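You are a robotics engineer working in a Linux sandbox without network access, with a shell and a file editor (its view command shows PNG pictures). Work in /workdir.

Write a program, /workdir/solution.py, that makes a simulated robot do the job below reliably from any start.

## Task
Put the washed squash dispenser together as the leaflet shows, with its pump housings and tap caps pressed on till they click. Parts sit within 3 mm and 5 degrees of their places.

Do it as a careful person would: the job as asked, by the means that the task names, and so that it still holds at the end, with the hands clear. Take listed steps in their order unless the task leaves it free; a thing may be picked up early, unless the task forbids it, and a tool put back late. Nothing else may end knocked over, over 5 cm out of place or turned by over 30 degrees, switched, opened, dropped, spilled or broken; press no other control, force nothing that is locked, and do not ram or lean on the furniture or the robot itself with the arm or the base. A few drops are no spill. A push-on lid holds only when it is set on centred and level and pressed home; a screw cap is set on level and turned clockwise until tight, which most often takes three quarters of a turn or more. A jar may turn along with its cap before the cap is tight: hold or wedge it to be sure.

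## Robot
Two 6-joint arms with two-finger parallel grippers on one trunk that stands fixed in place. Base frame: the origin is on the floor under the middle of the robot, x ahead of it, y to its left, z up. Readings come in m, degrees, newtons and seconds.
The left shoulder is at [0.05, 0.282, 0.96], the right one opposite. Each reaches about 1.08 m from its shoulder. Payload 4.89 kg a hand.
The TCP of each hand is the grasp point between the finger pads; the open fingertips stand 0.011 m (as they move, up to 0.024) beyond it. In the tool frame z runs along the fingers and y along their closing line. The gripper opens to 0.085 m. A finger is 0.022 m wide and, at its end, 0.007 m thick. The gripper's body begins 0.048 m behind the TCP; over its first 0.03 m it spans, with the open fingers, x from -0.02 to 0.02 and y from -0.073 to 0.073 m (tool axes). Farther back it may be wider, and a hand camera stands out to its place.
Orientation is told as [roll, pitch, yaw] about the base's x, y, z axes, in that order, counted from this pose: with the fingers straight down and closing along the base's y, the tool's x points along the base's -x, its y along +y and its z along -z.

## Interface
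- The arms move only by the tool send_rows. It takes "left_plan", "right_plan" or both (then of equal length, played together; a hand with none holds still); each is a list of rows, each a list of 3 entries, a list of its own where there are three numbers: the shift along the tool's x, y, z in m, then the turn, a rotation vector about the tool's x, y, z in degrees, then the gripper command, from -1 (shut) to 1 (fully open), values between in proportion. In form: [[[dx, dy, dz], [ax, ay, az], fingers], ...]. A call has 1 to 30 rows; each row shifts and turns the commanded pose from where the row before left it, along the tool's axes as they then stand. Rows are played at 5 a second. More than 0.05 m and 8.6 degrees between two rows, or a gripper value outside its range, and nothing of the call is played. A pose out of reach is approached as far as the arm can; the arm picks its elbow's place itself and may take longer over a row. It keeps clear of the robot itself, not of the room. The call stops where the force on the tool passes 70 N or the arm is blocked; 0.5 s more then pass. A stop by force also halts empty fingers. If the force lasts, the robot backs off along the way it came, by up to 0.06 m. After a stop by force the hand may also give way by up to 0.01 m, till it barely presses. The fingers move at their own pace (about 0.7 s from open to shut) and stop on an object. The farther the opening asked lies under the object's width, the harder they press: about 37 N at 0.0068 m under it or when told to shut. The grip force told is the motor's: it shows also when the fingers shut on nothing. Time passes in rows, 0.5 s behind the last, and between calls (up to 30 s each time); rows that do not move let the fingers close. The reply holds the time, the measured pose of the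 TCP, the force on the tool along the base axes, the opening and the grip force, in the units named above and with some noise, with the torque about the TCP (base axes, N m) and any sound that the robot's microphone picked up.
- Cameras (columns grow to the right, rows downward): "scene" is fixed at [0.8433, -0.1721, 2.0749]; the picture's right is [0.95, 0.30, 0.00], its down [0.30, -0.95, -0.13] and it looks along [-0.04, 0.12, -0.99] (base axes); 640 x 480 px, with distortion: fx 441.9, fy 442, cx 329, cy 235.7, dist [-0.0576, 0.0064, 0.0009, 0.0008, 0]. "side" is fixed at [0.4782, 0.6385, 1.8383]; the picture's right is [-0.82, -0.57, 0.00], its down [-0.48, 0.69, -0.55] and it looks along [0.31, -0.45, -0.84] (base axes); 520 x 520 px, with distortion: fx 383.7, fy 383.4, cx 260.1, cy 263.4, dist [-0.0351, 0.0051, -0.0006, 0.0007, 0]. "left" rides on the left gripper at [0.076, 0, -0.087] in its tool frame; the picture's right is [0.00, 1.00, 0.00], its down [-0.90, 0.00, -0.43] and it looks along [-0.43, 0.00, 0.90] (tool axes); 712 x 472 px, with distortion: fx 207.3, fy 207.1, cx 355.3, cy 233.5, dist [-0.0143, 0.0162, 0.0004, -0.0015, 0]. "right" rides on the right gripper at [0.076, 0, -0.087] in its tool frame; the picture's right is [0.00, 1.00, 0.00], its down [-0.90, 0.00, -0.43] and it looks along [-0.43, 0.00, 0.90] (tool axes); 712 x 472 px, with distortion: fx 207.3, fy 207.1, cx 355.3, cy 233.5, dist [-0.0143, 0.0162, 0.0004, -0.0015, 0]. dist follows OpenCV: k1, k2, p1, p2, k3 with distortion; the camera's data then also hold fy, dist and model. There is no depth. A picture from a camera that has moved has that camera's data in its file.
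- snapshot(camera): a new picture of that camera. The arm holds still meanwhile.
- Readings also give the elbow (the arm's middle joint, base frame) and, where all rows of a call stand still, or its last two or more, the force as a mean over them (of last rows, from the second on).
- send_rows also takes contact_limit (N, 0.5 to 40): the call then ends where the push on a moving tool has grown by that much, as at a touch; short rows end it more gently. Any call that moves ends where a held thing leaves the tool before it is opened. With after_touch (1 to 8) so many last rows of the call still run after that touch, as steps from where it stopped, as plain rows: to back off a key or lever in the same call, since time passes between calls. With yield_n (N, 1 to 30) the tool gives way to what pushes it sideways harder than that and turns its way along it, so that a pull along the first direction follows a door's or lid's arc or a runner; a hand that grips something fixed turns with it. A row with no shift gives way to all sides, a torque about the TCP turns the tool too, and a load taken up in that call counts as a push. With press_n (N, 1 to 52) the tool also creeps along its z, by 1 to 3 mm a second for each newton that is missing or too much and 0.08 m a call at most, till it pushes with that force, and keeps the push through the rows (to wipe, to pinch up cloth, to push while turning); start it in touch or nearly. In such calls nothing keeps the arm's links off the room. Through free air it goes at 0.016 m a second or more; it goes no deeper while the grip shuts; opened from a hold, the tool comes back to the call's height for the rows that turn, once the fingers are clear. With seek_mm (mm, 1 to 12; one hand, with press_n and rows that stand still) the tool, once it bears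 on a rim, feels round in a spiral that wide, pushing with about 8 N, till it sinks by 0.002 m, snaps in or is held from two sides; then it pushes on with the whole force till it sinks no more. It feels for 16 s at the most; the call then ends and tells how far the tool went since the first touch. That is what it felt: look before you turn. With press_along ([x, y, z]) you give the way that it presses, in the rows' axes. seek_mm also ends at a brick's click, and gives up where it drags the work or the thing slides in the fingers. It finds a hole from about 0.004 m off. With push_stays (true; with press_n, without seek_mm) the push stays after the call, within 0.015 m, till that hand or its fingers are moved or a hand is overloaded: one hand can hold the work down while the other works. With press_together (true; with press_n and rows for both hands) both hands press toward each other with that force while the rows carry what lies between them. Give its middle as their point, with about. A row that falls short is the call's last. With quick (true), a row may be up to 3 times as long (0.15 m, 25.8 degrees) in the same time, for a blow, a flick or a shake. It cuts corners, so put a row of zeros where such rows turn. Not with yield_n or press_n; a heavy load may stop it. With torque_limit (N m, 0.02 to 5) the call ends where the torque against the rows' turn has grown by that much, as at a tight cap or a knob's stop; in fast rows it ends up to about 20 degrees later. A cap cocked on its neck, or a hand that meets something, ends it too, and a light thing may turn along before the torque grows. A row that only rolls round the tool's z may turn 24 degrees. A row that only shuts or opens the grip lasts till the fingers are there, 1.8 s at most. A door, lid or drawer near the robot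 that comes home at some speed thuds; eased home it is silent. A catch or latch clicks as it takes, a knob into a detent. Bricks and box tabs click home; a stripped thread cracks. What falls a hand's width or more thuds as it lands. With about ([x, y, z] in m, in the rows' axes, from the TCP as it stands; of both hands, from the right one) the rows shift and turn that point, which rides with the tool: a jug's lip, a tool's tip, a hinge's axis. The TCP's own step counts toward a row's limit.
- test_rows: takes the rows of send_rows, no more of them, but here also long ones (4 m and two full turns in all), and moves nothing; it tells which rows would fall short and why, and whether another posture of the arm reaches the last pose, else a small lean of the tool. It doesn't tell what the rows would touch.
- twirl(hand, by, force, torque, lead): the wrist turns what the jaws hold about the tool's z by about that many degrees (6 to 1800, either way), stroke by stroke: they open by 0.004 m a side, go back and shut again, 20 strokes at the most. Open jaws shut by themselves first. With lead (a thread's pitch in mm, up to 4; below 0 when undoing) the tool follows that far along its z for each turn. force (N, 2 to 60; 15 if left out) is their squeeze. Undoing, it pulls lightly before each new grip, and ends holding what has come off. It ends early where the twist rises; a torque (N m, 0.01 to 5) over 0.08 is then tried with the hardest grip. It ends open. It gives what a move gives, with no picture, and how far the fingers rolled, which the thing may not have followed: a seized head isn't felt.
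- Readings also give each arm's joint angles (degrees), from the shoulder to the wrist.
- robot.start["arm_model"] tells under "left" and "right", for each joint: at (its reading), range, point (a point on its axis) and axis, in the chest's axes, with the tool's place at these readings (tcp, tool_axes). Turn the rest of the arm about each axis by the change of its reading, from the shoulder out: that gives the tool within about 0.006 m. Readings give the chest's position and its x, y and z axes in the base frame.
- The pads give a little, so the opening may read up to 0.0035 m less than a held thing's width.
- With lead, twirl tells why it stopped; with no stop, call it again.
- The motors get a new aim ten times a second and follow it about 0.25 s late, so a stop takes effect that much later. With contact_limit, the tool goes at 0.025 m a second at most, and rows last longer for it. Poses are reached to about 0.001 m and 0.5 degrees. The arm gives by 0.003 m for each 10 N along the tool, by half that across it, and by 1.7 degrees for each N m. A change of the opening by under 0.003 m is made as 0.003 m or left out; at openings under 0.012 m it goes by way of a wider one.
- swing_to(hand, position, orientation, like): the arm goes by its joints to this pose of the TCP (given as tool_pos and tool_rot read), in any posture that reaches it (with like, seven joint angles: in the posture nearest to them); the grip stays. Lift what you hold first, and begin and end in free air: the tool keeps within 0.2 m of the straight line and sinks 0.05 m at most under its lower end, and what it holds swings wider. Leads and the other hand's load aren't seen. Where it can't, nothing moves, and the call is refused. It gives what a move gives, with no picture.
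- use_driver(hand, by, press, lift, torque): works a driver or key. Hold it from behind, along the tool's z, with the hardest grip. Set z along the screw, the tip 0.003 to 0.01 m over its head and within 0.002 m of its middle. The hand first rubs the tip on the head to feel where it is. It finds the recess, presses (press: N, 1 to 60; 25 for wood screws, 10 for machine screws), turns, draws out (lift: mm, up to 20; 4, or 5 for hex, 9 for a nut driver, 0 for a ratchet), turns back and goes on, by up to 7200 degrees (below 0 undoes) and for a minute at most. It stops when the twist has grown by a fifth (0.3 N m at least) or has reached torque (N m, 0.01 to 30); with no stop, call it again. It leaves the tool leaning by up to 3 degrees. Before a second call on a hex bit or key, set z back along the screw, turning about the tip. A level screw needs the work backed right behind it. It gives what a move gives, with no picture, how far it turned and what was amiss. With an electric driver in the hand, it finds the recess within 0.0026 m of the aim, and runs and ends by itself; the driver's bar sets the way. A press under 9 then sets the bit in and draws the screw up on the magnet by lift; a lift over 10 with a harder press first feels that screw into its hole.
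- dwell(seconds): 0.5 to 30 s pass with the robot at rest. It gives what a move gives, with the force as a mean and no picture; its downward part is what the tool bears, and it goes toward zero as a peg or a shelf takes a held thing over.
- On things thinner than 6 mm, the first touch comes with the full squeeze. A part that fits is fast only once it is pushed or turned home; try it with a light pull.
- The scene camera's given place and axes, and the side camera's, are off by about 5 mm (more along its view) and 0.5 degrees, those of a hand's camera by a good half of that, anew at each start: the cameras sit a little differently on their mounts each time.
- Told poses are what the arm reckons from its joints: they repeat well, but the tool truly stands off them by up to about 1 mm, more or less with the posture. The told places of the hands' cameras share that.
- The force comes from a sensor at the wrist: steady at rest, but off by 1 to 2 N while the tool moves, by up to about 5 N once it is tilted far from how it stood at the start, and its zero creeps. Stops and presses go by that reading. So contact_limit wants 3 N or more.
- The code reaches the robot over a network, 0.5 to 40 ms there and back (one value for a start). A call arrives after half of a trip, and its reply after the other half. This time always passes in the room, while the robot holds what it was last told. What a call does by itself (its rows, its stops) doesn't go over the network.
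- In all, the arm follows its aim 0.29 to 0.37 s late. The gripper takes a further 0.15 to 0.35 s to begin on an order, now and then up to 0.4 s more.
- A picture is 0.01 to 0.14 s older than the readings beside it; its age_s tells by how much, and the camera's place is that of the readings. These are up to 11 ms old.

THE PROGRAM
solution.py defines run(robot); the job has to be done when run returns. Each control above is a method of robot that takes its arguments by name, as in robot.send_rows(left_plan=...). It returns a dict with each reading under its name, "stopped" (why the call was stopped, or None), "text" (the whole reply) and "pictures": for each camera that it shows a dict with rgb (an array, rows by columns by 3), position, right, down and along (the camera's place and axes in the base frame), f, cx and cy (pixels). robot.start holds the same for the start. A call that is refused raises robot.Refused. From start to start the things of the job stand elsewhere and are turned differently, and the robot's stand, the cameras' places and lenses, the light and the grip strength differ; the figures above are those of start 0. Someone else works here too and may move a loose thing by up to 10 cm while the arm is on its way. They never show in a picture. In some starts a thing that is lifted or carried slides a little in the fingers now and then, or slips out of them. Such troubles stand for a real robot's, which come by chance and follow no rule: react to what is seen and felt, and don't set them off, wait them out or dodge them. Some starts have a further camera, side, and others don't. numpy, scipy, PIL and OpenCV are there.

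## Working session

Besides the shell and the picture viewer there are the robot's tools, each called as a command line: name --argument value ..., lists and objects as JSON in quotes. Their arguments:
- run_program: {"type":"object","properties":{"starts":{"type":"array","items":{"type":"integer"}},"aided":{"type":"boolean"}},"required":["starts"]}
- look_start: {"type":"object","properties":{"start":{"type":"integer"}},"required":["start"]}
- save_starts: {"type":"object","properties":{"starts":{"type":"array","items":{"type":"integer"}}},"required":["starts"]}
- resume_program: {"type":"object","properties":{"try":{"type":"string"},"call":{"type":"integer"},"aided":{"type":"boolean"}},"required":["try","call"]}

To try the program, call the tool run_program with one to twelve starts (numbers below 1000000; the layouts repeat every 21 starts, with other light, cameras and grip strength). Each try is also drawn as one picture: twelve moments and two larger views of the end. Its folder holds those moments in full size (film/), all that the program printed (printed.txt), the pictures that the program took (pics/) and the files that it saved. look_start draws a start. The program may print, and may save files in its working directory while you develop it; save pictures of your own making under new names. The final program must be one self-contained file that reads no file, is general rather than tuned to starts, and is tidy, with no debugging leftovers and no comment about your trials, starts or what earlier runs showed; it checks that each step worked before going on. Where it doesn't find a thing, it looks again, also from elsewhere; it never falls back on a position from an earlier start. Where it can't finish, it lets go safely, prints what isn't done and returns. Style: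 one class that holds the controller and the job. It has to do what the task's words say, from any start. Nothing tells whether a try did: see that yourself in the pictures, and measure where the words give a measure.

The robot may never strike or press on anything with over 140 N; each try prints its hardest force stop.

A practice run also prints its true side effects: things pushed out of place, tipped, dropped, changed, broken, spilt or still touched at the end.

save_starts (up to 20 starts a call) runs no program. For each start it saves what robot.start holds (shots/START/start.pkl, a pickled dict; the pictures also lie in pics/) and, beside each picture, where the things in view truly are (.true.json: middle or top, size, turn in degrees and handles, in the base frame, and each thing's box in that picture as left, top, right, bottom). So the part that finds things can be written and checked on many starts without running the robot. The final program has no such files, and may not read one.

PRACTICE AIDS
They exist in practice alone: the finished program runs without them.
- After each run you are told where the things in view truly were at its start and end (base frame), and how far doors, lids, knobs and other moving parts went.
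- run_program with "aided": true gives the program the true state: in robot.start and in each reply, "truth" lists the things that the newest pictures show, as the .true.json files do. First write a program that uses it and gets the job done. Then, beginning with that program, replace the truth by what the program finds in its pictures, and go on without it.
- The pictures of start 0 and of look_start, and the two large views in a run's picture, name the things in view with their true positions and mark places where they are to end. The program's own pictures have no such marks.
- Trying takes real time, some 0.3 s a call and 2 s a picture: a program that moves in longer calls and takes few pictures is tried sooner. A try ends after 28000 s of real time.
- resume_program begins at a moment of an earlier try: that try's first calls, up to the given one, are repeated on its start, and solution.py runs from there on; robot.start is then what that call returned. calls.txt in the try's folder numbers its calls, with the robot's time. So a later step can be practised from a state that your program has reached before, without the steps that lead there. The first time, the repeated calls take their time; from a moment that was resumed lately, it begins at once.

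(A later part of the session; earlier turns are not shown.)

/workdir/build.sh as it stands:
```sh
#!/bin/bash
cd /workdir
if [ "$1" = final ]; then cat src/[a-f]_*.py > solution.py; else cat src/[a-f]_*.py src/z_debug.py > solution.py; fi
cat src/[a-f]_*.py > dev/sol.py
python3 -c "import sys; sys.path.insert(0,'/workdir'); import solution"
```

```bash
cd /workdir && ls && wc -l src/* && ./build.sh && tail -5 solution.py
```

```text
build.sh
dev
pics
runs
shots
solution.py
src
src_024
start0
  246 src/a_geometry.py
  179 src/b_outlines.py
  100 src/c_parts.py
  110 src/d_cameras.py
  143 src/e_finder.py
  668 src/f_job.py
  201 src/z_debug.py
 1647 total
        note(traceback.format_exc()); _print(traceback.format_exc()[-300:])
    finally:
        _print(' '.join(BRIEF), f'{time.time()-t:.0f}s')
        pickle.dump(LOG, open('log.pkl', 'wb'))
        open('notes.txt', 'w').write('\n'.join(LINES) + '\n')
```

```bash
cd /workdir && cat src/f_job* | head -700
```

```text
# ---------------------------------------------------------------- the job

WORK_AREA = Record(pose=frame([-0.06, 0, 0]), half=(0.255, 0.67))
SURVEY = [(-0.3, 0.44), (-0.02, 0.4), (-0.1, 0.1), (-0.3, 0.16), (-0.3, -0.16), (-0.1, -0.1), (-0.02, -0.4), (-0.3, -0.44)]
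SURVEY_SHIFTS = [(0, 0), (-0.05, -0.09), (0.04, 0.08)]
LEAST_SCORES = (0.25, 0.2, 0.12)
CLOSE_UPS = [(-0.04, 0.05), (-0.1, 0), (-0.04, -0.05)]
SPARE_SPOTS = np.array([[upright([x, y, 0], yaw) for yaw in range(0, 360, 30)]
                        for x in (-0.22, -0.15, -0.08, -0.01) for y in np.arange(-0.56, 0.57, 0.07)])
DETOUR = 4.0
TOUCH = 4
TRIES = 12
# A sample of how far a seat may lie from where it was seen: along x, along y and, at the part's end, by a turn.
LIKELY_ERRORS = np.random.default_rng(0).normal(size=(2000, 3)) * np.resize([0.7, 0.7, 0.7, 1.5], 2000)[:, None] * MM


class Assembler:
    """Controls the two arms, one at a time, and does the job."""

    def __init__(self, robot):
        self.robot = robot
        self.reply = robot.start
        self.mounts = {hand: camera_mount(robot.start["pictures"][hand]) for hand in SIDE}
        self.hand = "left"
        self.aim = self.tool()
        self.fingers = OPEN
        self.base = None
        self.parts = []
        self.load = None
        self.clicked = False
        self.surveys = 0
        self.grasp_tried = frame()
        self.grasps_failed = []

    # ------------------------------------------------------------ readings

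    def tool(self, hand=None):
        hand = hand or self.hand
        return frame(self.reply[hand + "_tool_pos"], turn("xyz", self.reply[hand + "_tool_rot"]) @ FINGERS_DOWN)

    def gap(self, hand=None):
        return self.reply[(hand or self.hand) + "_finger_gap"]

    def force(self):
        return np.array(self.reply[self.hand + "_wrist_force"])

    def load_pose(self):
        return self.tool() @ self.load.held

    def tool_for(self, poses):
        """Where the tool is when the load is at these poses."""
        return poses @ inverse(self.load.held)

    def height_over(self, pose):
        """How far the load, or else the empty hand, is over the pose."""
        return ((self.load_pose() if self.load else self.tool()) - pose)[2, 3]

    def look(self, camera=None):
        """A new view, by default from the working hand, without what the gripper hides."""
        camera = camera or self.hand
        picture = self.robot.snapshot(camera=camera)["pictures"][camera]
        if camera not in SIDE:
            return make_view(picture, frame(picture["position"], np.transpose([picture[key] for key in ("right", "down", "along")])))
        view = make_view(picture, self.tool(camera) @ self.mounts[camera])
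        for block in hand_blocks(self.gap(camera)):
            cover(view, apply(self.tool(camera), block), 1)
        return view

    # ------------------------------------------------------------ moving

    def play(self, poses, **options):
        """Send tool poses as rows. False where a touch ended them."""
        while poses:
            rows = []
            for pose in poses[:30]:
                step = inverse(self.aim) @ pose
                rows.append([step[:3, 3].tolist(), spin_of(step[:3, :3]).tolist(), 2 * self.fingers / OPEN - 1])
                self.aim = pose
            self.reply = self.robot.send_rows(**{self.hand + "_plan": rows}, **options)
            self.clicked |= "snap" in self.reply["text"]
            stop, played = self.reply["stopped"], len(rows)
            if stop:
                self.aim = self.tool()
                played = apart(np.array(poses[:30]), self.aim).argmin()
            if self.load and self.gap() < self.load.grasp.width - min(0.005, self.load.grasp.width / 2):
                lost, self.load = self.load.part, None
                raise RuntimeError(f"the {lost.kind.name} slipped out of the fingers")
            if stop and "left the tool" not in stop:
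                if "contact_limit" not in options:
                    raise RuntimeError(f"the arm was stopped: {stop}")
                return False
            poses = poses[played:]
        return True

    def move(self, pose, step=0.03, still=0, **options):
        """Go on a straight line."""
        start = self.aim
        shift, twist = pose[:3, 3] - start[:3, 3], spin_of(pose[:3, :3] @ start[:3, :3].T)
        count = int(max(np.linalg.norm(shift) / step, np.linalg.norm(twist) / 8)) + 1
        line = [frame(start[:3, 3] + shift * part, spin(twist * part) @ start[:3, :3]) for part in np.arange(1, count + 1) / count]
        return self.play(line + [pose] * still, **options)

    def rise(self, height, step=0.015):
        """Go straight up, or as far up as the arm reaches."""
        self.aim = self.tool()
        line = shifted(np.array([self.aim] * 8), np.linspace(0, height, 8)[:, None] * UP)
        spans = np.hypot(*posture_for(self.hand, line)[:, 1:3].T)
        self.move(line[spans <= max(STRETCH - 0.002, spans[0])][-1], step, still=2)

    def lower(self, depth, limit=TOUCH, step=0.002):
        """Go straight down till something is touched. True where nothing was."""
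        return self.move(shifted(self.aim, -depth * UP), step, contact_limit=limit)

    def swing(self, pose):
        """Go by the joints on a route that is clear of everything known."""
        path = self.route(posture_for(self.hand, self.tool()), posture_for(self.hand, pose))
        self.aim = self.tool()
        self.play([*arm_at(self.hand, path)[0], pose, pose])

    def hover(self, pose, tries=4):
        """Come down to the pose from a little above till the hand stands exactly there."""
        for done in range(tries):
            self.play([shifted(pose, 0.005 * UP), pose, pose, pose])
            tool, gain = self.tool(), 1 / (done + 1)
            miss = pose[:3, 3] - tool[:3, 3]
            self.aim = frame(pose[:3, 3] - gain * miss, spin(gain * spin_of(tool[:3, :3] @ pose[:3, :3].T)) @ pose[:3, :3])
            if np.hypot(*miss[:2]) < 0.3 * MM:
                break
        self.aim = frame(tool[:3, 3], self.aim[:3, :3])

    def press(self, free, force, done, way=-UP):
        """Push harder step by step, and only along the way, till it is done or the force is reached.

        free: the force on the hand when it touches nothing."""
        for _ in range(60):
            push = self.force() - free
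            if done() or push[2] > force:
                break
            step = (way * (push[2] + 3) + push) * [0.22, 0.22, 0.6]
            self.move(shifted(self.aim, np.clip(step, -2.5, 2.5) * MM), still=2)
        return done()

    def ease_off(self, lift=0.0):
        """End a push."""
        self.move(frame(self.tool()[:3, 3] + lift * UP, self.aim[:3, :3]), still=1)

    def grip(self, gap):
        self.fingers = min(gap, OPEN)
        self.play([self.aim])

    def park(self):
        self.swing(frame([0.42, 0.3 * SIDE[self.hand], 1.02], FINGERS_DOWN))

    def use(self, hand):
        """Rest the working arm where it is the other's turn."""
        if hand != self.hand:
            self.park()
            self.hand = hand
            self.aim = self.tool()
            self.fingers = min(self.gap(), OPEN)

    # ------------------------------------------------------------ keeping clear

    def clearances(self, hand, postures, gap, target=None):
        """For each posture how far arm, hand and load stay from each solid. The fingers may touch the target."""
        poses, corners = arm_at(hand, postures)
        fingers = finger_balls(gap)
        balls = np.vstack([fingers, body_balls(gap)])
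        if self.load:
            balls = np.vstack([balls, np.pad(apply(self.load.held, self.load.part.kind.skin), ((0, 0), (0, 1)))])
        forearm = np.linspace(corners[:, 0], corners[:, 1], 7, axis=1)
        wrist = np.linspace(corners[:, 1], corners[:, 2], 3, axis=1)
        centres = np.concatenate([apply(poses, balls[:, :3]), forearm, wrist, corners[:, 3:]], 1)
        radii = np.pad(balls[:, 3], (0, 11), constant_values=0.062)
        things = [(np.eye(4), [TRUNK, RESTING_ARM[hand]], 0, 0)]
        if self.base:
            things.append((self.table(), ROOM + BASE.solids, 0, 0))
        things += [(part.pose, part.kind.solids, len(fingers) * (part is target), 0.003 * (not part.seat and part is not target))
                   for part in self.parts if not (self.load and part is self.load.part)]
        room = []
        for pose, solids, first, doubt in things:
            local = apply(inverse(pose), centres[:, first:])
            room += [(distance(solid, local) - radii[first:]).min(1) - doubt for solid in solids]
        return np.stack(room, 1)

    def costs(self, hand, poses, gap, height=0.0, target=None):
        """How awkward each tool pose is when it is reached from that height; endless where it can't be."""
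        flat = poses.reshape(-1, 4, 4)
        postures = posture_for(hand, flat)
        cost = strain(postures) + strain(posture_for(hand, shifted(flat, height * UP))) / 2
        reached = np.isfinite(cost)
        if reached.any():
            room = self.clearances(hand, postures[reached], gap, target)
            cost[reached] += np.where(room.min(1) < MM, np.inf, 2 * (np.clip(1 - room / 0.02, 0, 1) ** 2).sum(1))
        return cost.reshape(poses.shape[:-2])

    def effort(self, hand, poses):
        """A small cost for the way that the arm has to go to these poses."""
        change = np.abs(posture_for(hand, poses) - posture_for(hand, self.tool(hand)))
        return 0.2 * (hand != self.hand) + np.sqrt(change @ [0.001, 0.1, 0.1, 0.001, 0.001, 0.001])

    def route(self, start, end):
        """The postures from start to end that arch no higher than it takes to keep clear."""
        gap = max(self.fingers, self.gap())
        at_ends = self.clearances(self.hand, np.array([start, end]), gap).min(0)
        for margin, vias in product((0.03, 0.012, 0.005, 0), routes(start, end)):
            path = through(self.hand, [start, *vias, end], 0.025 if self.load else 0.04)
            between = np.vstack([path, (path[1:] + path[:-1]) / 2])
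            if (self.clearances(self.hand, between, gap) > np.minimum(margin, at_ends - 0.004)).all():
                return path
        raise RuntimeError("there is no clear way for the arm")

    def vantage(self, pose, back=0.0, aside=0.0):
        """A clear pose near this one to look from: moved back from where the fingers point, aside and, if need be, up."""
        ahead = pose[:3, 2] * [1, 1, 0]
        shift = aside * pose[:3, 1] - back * ahead / (np.linalg.norm(ahead) + 1e-9)
        shifts = [share * shift + height * UP for share in (1, 0.6, 0.3, 0) for height in (0, 0.02, 0.045)]
        poses = shifted(np.array([pose] * len(shifts)), np.array(shifts))
        postures = posture_for(self.hand, poses)
        good = np.isfinite(strain(postures, 0.2)) & (self.clearances(self.hand, postures, max(self.fingers, self.gap())).min(1) > 0.008)
        return poses[good.argmax()] if good.any() else pose

    # ------------------------------------------------------------ finding things

    def table(self):
        """The base's frame at the table's own height."""
        return shifted(self.base.pose, (TABLE - self.base.pose[2, 3]) * UP)

    def work_area(self):
        return Record(pose=self.table() @ WORK_AREA.pose, half=WORK_AREA.half)

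    def find_base(self):
        """Find the base in the scene camera's picture, else in those of the resting hands."""
        area = Record(pose=frame([0.85, 0, TABLE]), half=(0.45, 0.9))
        for cameras in (["scene"], SIDE):
            views = [self.look(camera) for camera in cameras]
            for view in views:
                tell_colours(view, area)
            found = find(BASE, views, area)[0]
            if found.score > 0.12:
                self.base = Record(kind=BASE, pose=found.pose)
                return
        raise RuntimeError("the dispenser's base is not to be seen")

    def view_over(self, place, lowest):
        """A picture of the table from above a place in the base's frame; None where no hand gets there."""
        point = apply(self.base.pose, [*place, lowest])
        choices = list(product((0, 0.07, 0.14), range(0, 360, 15), (26, 40)))
        poses = np.array([frame(point + height * UP, leaning(heading, lean)) for height, heading, lean in choices])
        liking = np.array([5 * height - np.cos(np.radians(heading - yaw_of(self.base.pose))) for height, heading, _ in choices])
        costs = {hand: self.costs(hand, shifted(poses, -0.03 * UP), OPEN, 0.03) + liking + self.effort(hand, poses) for hand in SIDE}
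        hand = min(SIDE, key=lambda hand: costs[hand].min())
        if np.isinf(costs[hand].min()):
            return None
        self.use(hand)
        self.fingers = OPEN
        self.swing(poses[costs[hand].argmin()])
        return self.look()

    def views_over(self, places, lowest):
        return [view for place in places if (view := self.view_over(place, lowest))]

    def survey(self, upset=None):
        """Look the table over and note where the base and the loose parts are; again from elsewhere while one is missing.

        upset: the sort of which one may have fallen over. At last that is supposed of every sort."""
        views = []
        for least in LEAST_SCORES:
            self.parts = [part for part in self.parts if part.seat]
            shift = SURVEY_SHIFTS[self.surveys % len(SURVEY_SHIFTS)]
            self.surveys += 1
            views += self.views_over(np.add(SURVEY[::SIDE[self.hand]], shift), 0.28)
            self.measure_base(views)
            self.take_stock(views, least, SEARCH_ORDER if least == LEAST_SCORES[-1] else [upset])
            if not any(self.missing(sort) for sort in SEARCH_ORDER):
                return

    def missing(self, sort):
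        return (LEAFLET_ORDER.count(sort) or 1) - sum(part.kind is sort for part in self.parts)

    def measure_base(self, views):
        guesses = [shifted(self.base.pose, [x, y, 0]) for x, y in ((0, 0), *product((-0.012, 0.012), repeat=2))]
        fits = [fit(self.guide(BASE), views, guess, [20, 20, 0.1, 0.01, 0.01, 4], (14, 9, 6, 4, 2.5, 1.5)) for guess in guesses]
        change = max(fits, key=lambda found: found.score).pose @ inverse(self.base.pose)
        for part in [self.base, *self.parts]:
            part.pose = change @ part.pose

    def take_stock(self, views, least, upset):
        """Note the loose parts that score at least so much, the plainest first; each hides its place from further searches."""
        views = [Record(**{**vars(view), "free": view.free.copy()}) for view in views]
        for view in views:
            tell_colours(view, self.work_area())
        for part in [self.base, Record(kind=LEAFLET, pose=self.base.pose), *self.parts]:
            self.hide(part, views)
        for bar in (least + 0.15, least):
            for sort in filter(self.missing, SEARCH_ORDER):
                for found in find(sort, views, self.work_area(), self.missing(sort), sort in upset):
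< truncated lines 300-368 >
...s.costs + onward).min(-1, keepdims=True, initial=np.inf))
        if lies(part.pose):
            return self.stand_up(part, starts, self.grasp_costs(starts.grasps, spots[free], 0.06, part, 0.0035), onward)
        return self.cheapest(part, starts, ends, onward)

    def stand_up(self, part, starts, ends, onward):
        """The first leg for a part on its side: to stand it up, or else to lay it where that can be done."""
        way = self.cheapest(part, starts, ends, onward)
        if way.cost > 4 * DETOUR:
            spots, free = self.free_spots(part, part.kind.fallen.rest)
            laid = self.grasp_costs(starts.grasps, spots[free], 0.06, part)
            onward = (laid.costs + (ends.costs + onward).min(-1, keepdims=True, initial=np.inf)).min((0, 1)) + 2 * DETOUR
            way = min(way, self.cheapest(part, starts, laid, onward), key=lambda way: way.cost)
        return way

    def plan(self, sort):
        """Which part of this sort to take next, with which hand and grasp, and where to."""
        loose = [(part, self.ways_to_take(part)) for part in self.parts if part.kind is sort and not part.seat]
        if self.missing(sort):
            raise RuntimeError(f"a {sort.name} is not to be seen")
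        seats = self.free_seats(sort)
        ends = [self.grasp_costs(sort.grasps, seat.parent.pose @ seat.place @ sort.turns, sort.above, lift=0.004) for seat in seats]
        ways = [self.cheapest(part, start, end, 4 * apart(part.pose, end.poses[0]) ** 2, seat)
                for part, start in loose if not lies(part.pose) for seat, end in zip(seats, ends)]
        if all(way.cost > 3 * DETOUR for way in ways):
            ways += [self.by_way_of_the_table(part, start, ends) for part, start in loose]
        best = min(ways, key=lambda way: way.cost)
        if np.isinf(best.cost):
            raise RuntimeError(f"no hand gets the {sort.name} to its place")
        return best

    # ------------------------------------------------------------ taking a part

    def approach(self, sort):
        """Go over the next part and see that it is where it was. Gives the plan for it."""
        seen = None
        for _ in range(4):
            way = self.plan(sort)
            self.grasp_tried = way.start @ way.grasp.tool
            if way.part is seen and (way.hand == self.hand or lies(way.start)):
                break
            if lies(way.start):
                middle = (inverse(self.base.pose) @ way.start @ inverse(sort.fallen.rest))[:2, 3]
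                views = self.views_over(middle + CLOSE_UPS, 0.1)
            else:
                self.use(way.hand)
                self.fingers = way.grasp.opening
                self.swing(self.vantage(shifted(self.grasp_tried, 0.055 * UP), back=0.035))
                views = [self.look()]
            seen = way.part
            found = fit_loose(sort, views, seen.pose, 3, reaches=(8, 5, 3, 2, 1.5))
            if found.score < 0.55 or apart(found.pose, seen.pose) > 0.01:
                raise RuntimeError(f"the {sort.name} isn't where it was")
            seen.pose, way.start = found.pose, found.pose @ inverse(seen.pose) @ way.start
        return way

    def take(self, way):
        tool = way.start @ way.grasp.tool
        self.use(way.hand)
        self.fingers = way.grasp.opening
        self.swing(shifted(tool, 0.04 * UP))
        self.aim = self.tool()
        if not self.move(tool, 0.005, contact_limit=TOUCH + 1) and apart(self.tool(), tool) > 0.003:
            raise RuntimeError(f"something is in the way to the {way.part.kind.name}")
        self.grip(0)
        if abs(self.gap() - way.grasp.width) > 0.0025:
            raise RuntimeError(f"the fingers missed the {way.part.kind.name}")
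        held = inverse(self.tool()) @ way.start
        held[1, 3] -= (held @ way.grasp.pivot)[1, 3]
        self.load = Record(part=way.part, grasp=way.grasp, held=held, origin=way.start)
        self.rise(0.05)
        self.measure_load(self.look())

    def measure_load(self, view):
        """Note how the part sits between the fingers, and whether it has slid there."""
        sort, pivot = self.load.part.kind, self.load.grasp.pivot
        spread = [2, 2 if sort is SEAL else 0.15, 0.5, 0.5, 1, 1 if sort.period else 0.01]
        found = fit(sort.held_edges, [view], self.load_pose(), spread, pivot=pivot)
        if found.score > 0.7:
            self.load.held = inverse(self.tool()) @ found.pose

    def let_go(self):
        """Ease off, open the fingers a little and draw the hand up."""
        grasp, self.load = self.load.grasp, None
        self.ease_off()
        self.grip(grasp.width + 0.009)
        self.rise(0.055)

    def set_down(self, pose):
        part = self.load.part
        self.swing(self.tool_for(shifted(pose, 0.03 * UP)))
        self.aim = self.tool()
        self.lower(0.04, step=0.003)
        if self.height_over(pose) > 0.009:
            raise RuntimeError(f"the {part.kind.name} can't be set down there")
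        part.pose = pose
        self.let_go()

    def put_aside(self):
        """Set the load down where there is room, or else where it came from."""
        spots, free = self.free_spots(self.load.part)
        poses = np.concatenate([[self.load.origin], spots[free]])
        tools = self.tool_for(shifted(poses, 0.004 * UP))
        costs = self.costs(self.hand, tools, self.load.grasp.opening, 0.05) + self.effort(self.hand, tools)
        costs[0] = 3 * DETOUR
        self.set_down(poses[costs.argmin()])

    # ------------------------------------------------------------ fitting a part

    def guide(self, sort):
        """The edges that show where a part of this sort belongs."""
        housings = [round(part.seat.place[1, 3] / MM) for part in self.parts if part.kind is HOUSING and part.seat]
        return sort.guide or (lambda eye: base_edges(eye, housings))

    def line_up(self, seat, place):
        """Carry the part over its seat and measure both there. Gives the part's pose when it is seated."""
        sort, views = self.load.part.kind, []
        for aside in (sort.aside, -sort.aside):
            self.swing(self.vantage(self.tool_for(shifted(seat.parent.pose @ place, sort.above * UP)), 0.045, aside))
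            views.append(self.look())
            self.measure_load(views[-1])
            if sort is not BOWL:
                self.hide(Record(kind=sort, pose=self.load_pose()), views[-1:])
        turn_spread = 1 if sort.guide in (None, rim_edges) else 0.01
        found = fit(self.guide(sort), views, seat.parent.pose, [2, 2, 0.7, 0.01, 0.01, turn_spread], (6, 4, 2.5, 1.5))
        if found.score > 0.3:
            seat.parent.pose = found.pose
        self.swing(self.tool_for(shifted(seat.parent.pose @ place, sort.above * UP)))
        return seat.parent.pose @ place

    def feel_in(self, goal, hops=12):
        """Lower the part; where it lands on the rim, lift it and try where the opening is likeliest.
        Gives the force on the free hand once the part has gone in, else None."""
        def goes_in(shifts):
            return np.exp(-0.5 * (np.linalg.norm(shifts[..., None, :] - errors, axis=-1) / sort.play) ** 4)

        sort = self.load.part.kind
        errors = LIKELY_ERRORS * [1, 1, sort.period == 180]
        belief, shift, height = np.ones(len(errors)), np.zeros(3), sort.rim + 0.009
        self.aim = self.tool()
        if not self.move(self.tool_for(shifted(goal, (height + 0.005) * UP)), 0.005, contact_limit=TOUCH):
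            return None
        for hop in range(hops):
            self.hover(self.tool_for(goal @ upright([*shift[:2], height], np.degrees(shift[2] / sort.size))), 2 if hop else 4)
            free = self.force()
            self.lower(height + 0.003)
            if self.press(free, sort.probe, lambda: self.clicked or self.height_over(goal) < max(sort.rim / 2, sort.rim - 0.0027)):
                return free
            landed = inverse(goal) @ self.load_pose()
            if landed[2, 3] > sort.rim + 0.002:
                self.load.held = inverse(self.tool()) @ shifted(self.load_pose(), (sort.rim - landed[2, 3]) * UP)
            belief *= (1 - 0.7 * goes_in(shift)) * (1 - 0.7 * goes_in(np.r_[landed[:2, 3], shift[2]]))
            shift, height = errors[(goes_in(errors[:500]) @ belief).argmax()], sort.rim + 0.003
            self.ease_off(0.004)
        return None

    def press_home(self, goal, free):
        """Push the held part down till it is there or has clicked. True where it is home."""
        sort, back = self.load.part.kind, self.base.pose[:3, 0]
        depth = -4.5 * MM if sort.clicks else 1.2 * MM
        self.press(free, sort.force, lambda: self.height_over(goal) < depth or sort.clicks and self.clicked, sort.slant * back - UP)
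        return self.clicked if sort.clicks else self.height_over(goal) < (6.5 if sort.rim > 0.012 else 2.5) * MM

    def fit_in(self, way):
        """Put the load on its seat. From when it hangs over the seat, that is where it is looked for if it slips."""
        part, seat, sort = way.part, way.seat, way.part.kind
        place = upright(seat.place[:3, 3], yaw_of(inverse(seat.parent.pose) @ way.end))
        self.clicked = part.felt_home = part.tight = False
        for _ in range(2):
            goal = self.line_up(seat, place)
            part.pose, part.seat = shifted(goal, -sort.sink * UP), seat
            part.seen_from = self.tool_for(shifted(goal, 0.055 * UP))
            free = self.feel_in(goal)
            if free is not None:
                part.felt_home = self.press_home(goal, free) and not sort.sink
                if part.felt_home or sort.shoulders:
                    part.tight = not part.felt_home or not sort.clicks and (self.force() - free)[2] > 8
                    return self.let_go()
            self.ease_off()
            self.rise(sort.above - self.height_over(goal))
            part.seat = None
        raise RuntimeError(f"the {sort.name} doesn't go in")

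    def push_down(self, part):
        """With a fingertip on either side of its middle, push a part that fits tightly down to its seat."""
        sort = part.kind
        gap, top = np.array(sort.shoulders) * MM
        choices = list(product(range(0, 360, 10), LEANS))
        poses = np.array([pinch(apply(part.pose, top * UP), heading, lean, gap) for heading, lean in choices])
        costs = self.costs(self.hand, poses, gap + 0.009, 0.05, part) + self.effort(self.hand, poses)
        if np.isinf(costs.min()):
            raise RuntimeError(f"the fingers don't get to the {sort.name}")
        goal = poses[(costs + [LEANS[lean] for _, lean in choices]).argmin()]
        ahead = goal[:3, 2] * [1, 1, 0] / np.hypot(*goal[:2, 2])
        self.fingers = gap
        self.swing(shifted(goal, 0.045 * UP))
        for shift in (0.004, 0.009, -0.003):
            self.fingers = gap
            self.hover(shifted(goal, 0.031 * UP + shift * ahead), 2)
            free = self.force()
            self.lower(0.036, 6)
            self.press(free, 46, lambda: self.clicked if sort.clicks else
                       self.height_over(goal) < 0.5 * MM and (self.force() - free)[2] > 28)
            part.felt_home = self.clicked if sort.clicks else self.height_over(goal) < 1.5 * MM
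            self.ease_off()
            self.grip(gap + 0.004)
            self.rise(0.034 - self.height_over(goal))
            if part.felt_home:
                break

    def sits(self, part):
        """Look from two sides whether the part is on its seat and no higher."""
        def high(found):
            return (found.pose - part.pose)[2, 3] > 0.0045

        sort, views = part.kind, []
        for aside in (0.035, -0.035):
            self.swing(self.vantage(part.seen_from, 0.035, aside))
            views.append(self.look())
        spread = [2, 2, 3, 1.5, 1.5, 1 if sort.period else 0.01]
        best = max((fit(sort.seated_edges, views, shifted(part.pose, height * UP), spread) for height in (0, 0.007, 0.014)),
                   key=lambda found: found.score - 0.12 * high(found))
        return best.score > 0.3 and not high(best)

    def settle(self, part):
        """See that a part on its seat is home, and push it there where it isn't. False where it has come off."""
        for push in (part.tight, True):
            if push and part.kind.shoulders:
                self.push_down(part)
            if self.sits(part) and (part.felt_home or not part.kind.clicks):
                return True
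        seat, part.seat = part.seat, None
        self.survey(part.kind)
        if part.felt_home and self.missing(part.kind):
            print(f"the {part.kind.name} was felt to go home and lies nowhere else")
            part.seat = seat
            self.parts.append(part)
        return part.seat is not None

    # ------------------------------------------------------------ the whole job

    def recover(self):
        """After a mishap: get the hand empty and clear."""
        self.ease_off()
        if self.load:
            self.load.part.seat = None
            self.rise(0.03)
            self.put_aside()
        else:
            self.grip(max(self.fingers, self.gap() + 0.01))
            self.rise(0.08)

    def install(self, sort):
        """Bring one part of this sort to its seat, over again after each mishap."""
        in_order, way = not self.missing(sort), None
        for _ in range(TRIES):
            try:
                if not in_order:
                    self.recover()
                    self.survey(sort)
                    in_order = True
                if not (way and way.part.seat):
                    way = self.approach(sort)
                    self.take(way)
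                    if not way.seat:
                        self.set_down(way.end)
                        continue
                    self.fit_in(way)
                self.use(way.hand)
                if self.settle(way.part):
                    return
            except RuntimeError as mishap:
                print(f"trying again: {mishap}")
                self.grasps_failed.append(self.grasp_tried)
                in_order = False
        raise RuntimeError(f"the {sort.name} couldn't be fitted")

    def left_to_do(self):
        return LEAFLET_ORDER[sum(part.seat is not None for part in self.parts):]

    def assemble(self):
        for sort in self.left_to_do():
            self.install(sort)

    def run(self):
        try:
            self.use("right")
            self.park()
            self.find_base()
            self.survey()
            self.assemble()
        except (RuntimeError, self.robot.Refused) as trouble:
            print(f"stopped: {trouble}; not done: {', '.join(sort.name for sort in self.left_to_do())}")
            with suppress(RuntimeError, self.robot.Refused):
                self.recover()
        with suppress(RuntimeError, self.robot.Refused):
            self.park()


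def run(robot):
    Assembler(robot).run()
```

```bash
cd /workdir && sed -n 296,372p src/f_job.py
```

```text
            self.hide(part, views)
        for bar in (least + 0.15, least):
            for sort in filter(self.missing, SEARCH_ORDER):
                for found in find(sort, views, self.work_area(), self.missing(sort), sort in upset):
                    if found.score > bar:
                        self.parts.append(Record(kind=sort, pose=found.pose, seat=None))
                        self.hide(self.parts[-1], views)

    @staticmethod
    def hide(part, views):
        for view, solid in product(views, part.kind.solids):
            cover(view, apply(part.pose, skin(solid, 1)), 1)

    # ------------------------------------------------------------ planning

    def free_seats(self, sort):
        parents = [part for part in [self.base, *self.parts] if part.kind.name == sort.parent and (part is self.base or part.seat)]
        taken = [part.seat for part in self.parts if part.kind is sort and part.seat]
        return [Record(parent=parent, place=place) for parent, place in product(parents, sort.seats)
                if not any(seat.parent is parent and seat.place is place for seat in taken)]

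    def free_spots(self, part, rest=frame()):
        """Poses on the table for setting a part down meanwhile, and whether there is room at each."""
        points = apply(SPARE_SPOTS @ rest, part.kind.skin)
        room = (points[..., 0] > -0.3) & (np.abs(points[..., 1]) < 0.65)
        for other in [self.base, *self.parts]:
            local = apply(inverse(other.pose) @ self.table(), points)
            for solid in other.kind.solids if other is not part else ():
                room &= distance(solid, local) > 0.025
        return self.table() @ SPARE_SPOTS @ rest, room.all(-1)

    def grasp_costs(self, grasps, poses, height, target=None, lift=0.0):
        """Costs and wrist rolls by hand, grasp and pose of the part. lift: how far over the poses it may be let go."""
        tools = shifted(poses, lift * UP) @ np.array([grasp.tool for grasp in grasps])[:, None]
        openings = np.array([grasp.opening for grasp in grasps])
        costs = np.zeros((2, *tools.shape[:2]))
        for (index, hand), opening in product(enumerate(SIDE), set(openings)):
            costs[index, openings == opening] = self.costs(hand, tools[openings == opening], opening, height, target)
        costs += np.array([grasp.cost for grasp in grasps])[:, None]
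        rolls = np.array([posture_for(hand, tools)[..., 5] for hand in SIDE])
        return Record(grasps=grasps, poses=poses, tools=tools, costs=costs, rolls=rolls)

    def ways_to_take(self, part):
        shape = part.kind.fallen if lies(part.pose) else part.kind
        starts = self.grasp_costs(shape.grasps, part.pose @ shape.turns, 0.05, part)
        starts.costs += [self.effort(hand, starts.tools) + shape.turn_costs for hand in SIDE]
        for failed in self.grasps_failed:
            starts.costs += (apart(starts.tools, failed) < 0.02) & (angle_between(starts.tools, failed) < 15)
        return starts

    @staticmethod
    def cheapest(part, starts, ends, extra, seat=None):
        """The cheapest way to take a part from one of its starting poses to one of the ends."""
        roll = np.abs(starts.rolls[..., None] - ends.rolls[:, :, None])
        total = starts.costs[..., None] + (ends.costs + extra)[:, :, None] + 0.003 * roll
        total[roll > (190 if part.kind.heavy else 360)] = np.inf
        if np.isinf(total.min(initial=np.inf)):
            return Record(cost=np.inf)
        hand, grasp, start, end = np.unravel_index(total.argmin(), total.shape)
        return Record(cost=total.min(), part=part, hand=list(SIDE)[hand], grasp=starts.grasps[grasp],
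                      start=starts.poses[start], end=ends.poses[end], seat=seat)

    def by_way_of_the_table(self, part, starts, seats):
        """The first leg for a part that has to be stood on the table and gripped anew to get to a seat."""
        spots, free = self.free_spots(part)
        ends = self.grasp_costs(part.kind.grasps, spots[free], 0.06, part)
        alike = min(len(part.kind.turns), spots.shape[1])
        last_leg = np.min([seat.costs.min(-1, keepdims=True) for seat in seats], 0)
        for _ in range(2):
            onward = np.full(free.shape, np.inf)
            onward[free] = (ends.costs + last_leg).min((0, 1)) + DETOUR
            onward = np.tile(onward.reshape(len(spots), alike, -1).min(1), alike)[free]
            last_leg = np.minimum(last_leg, (ends.costs + onward).min(-1, keepdims=True, initial=np.inf))
        if lies(part.pose):
            return self.stand_up(part, starts, self.grasp_costs(starts.grasps, spots[free], 0.06, part, 0.0035), onward)
        return self.cheapest(part, starts, ends, onward)
```

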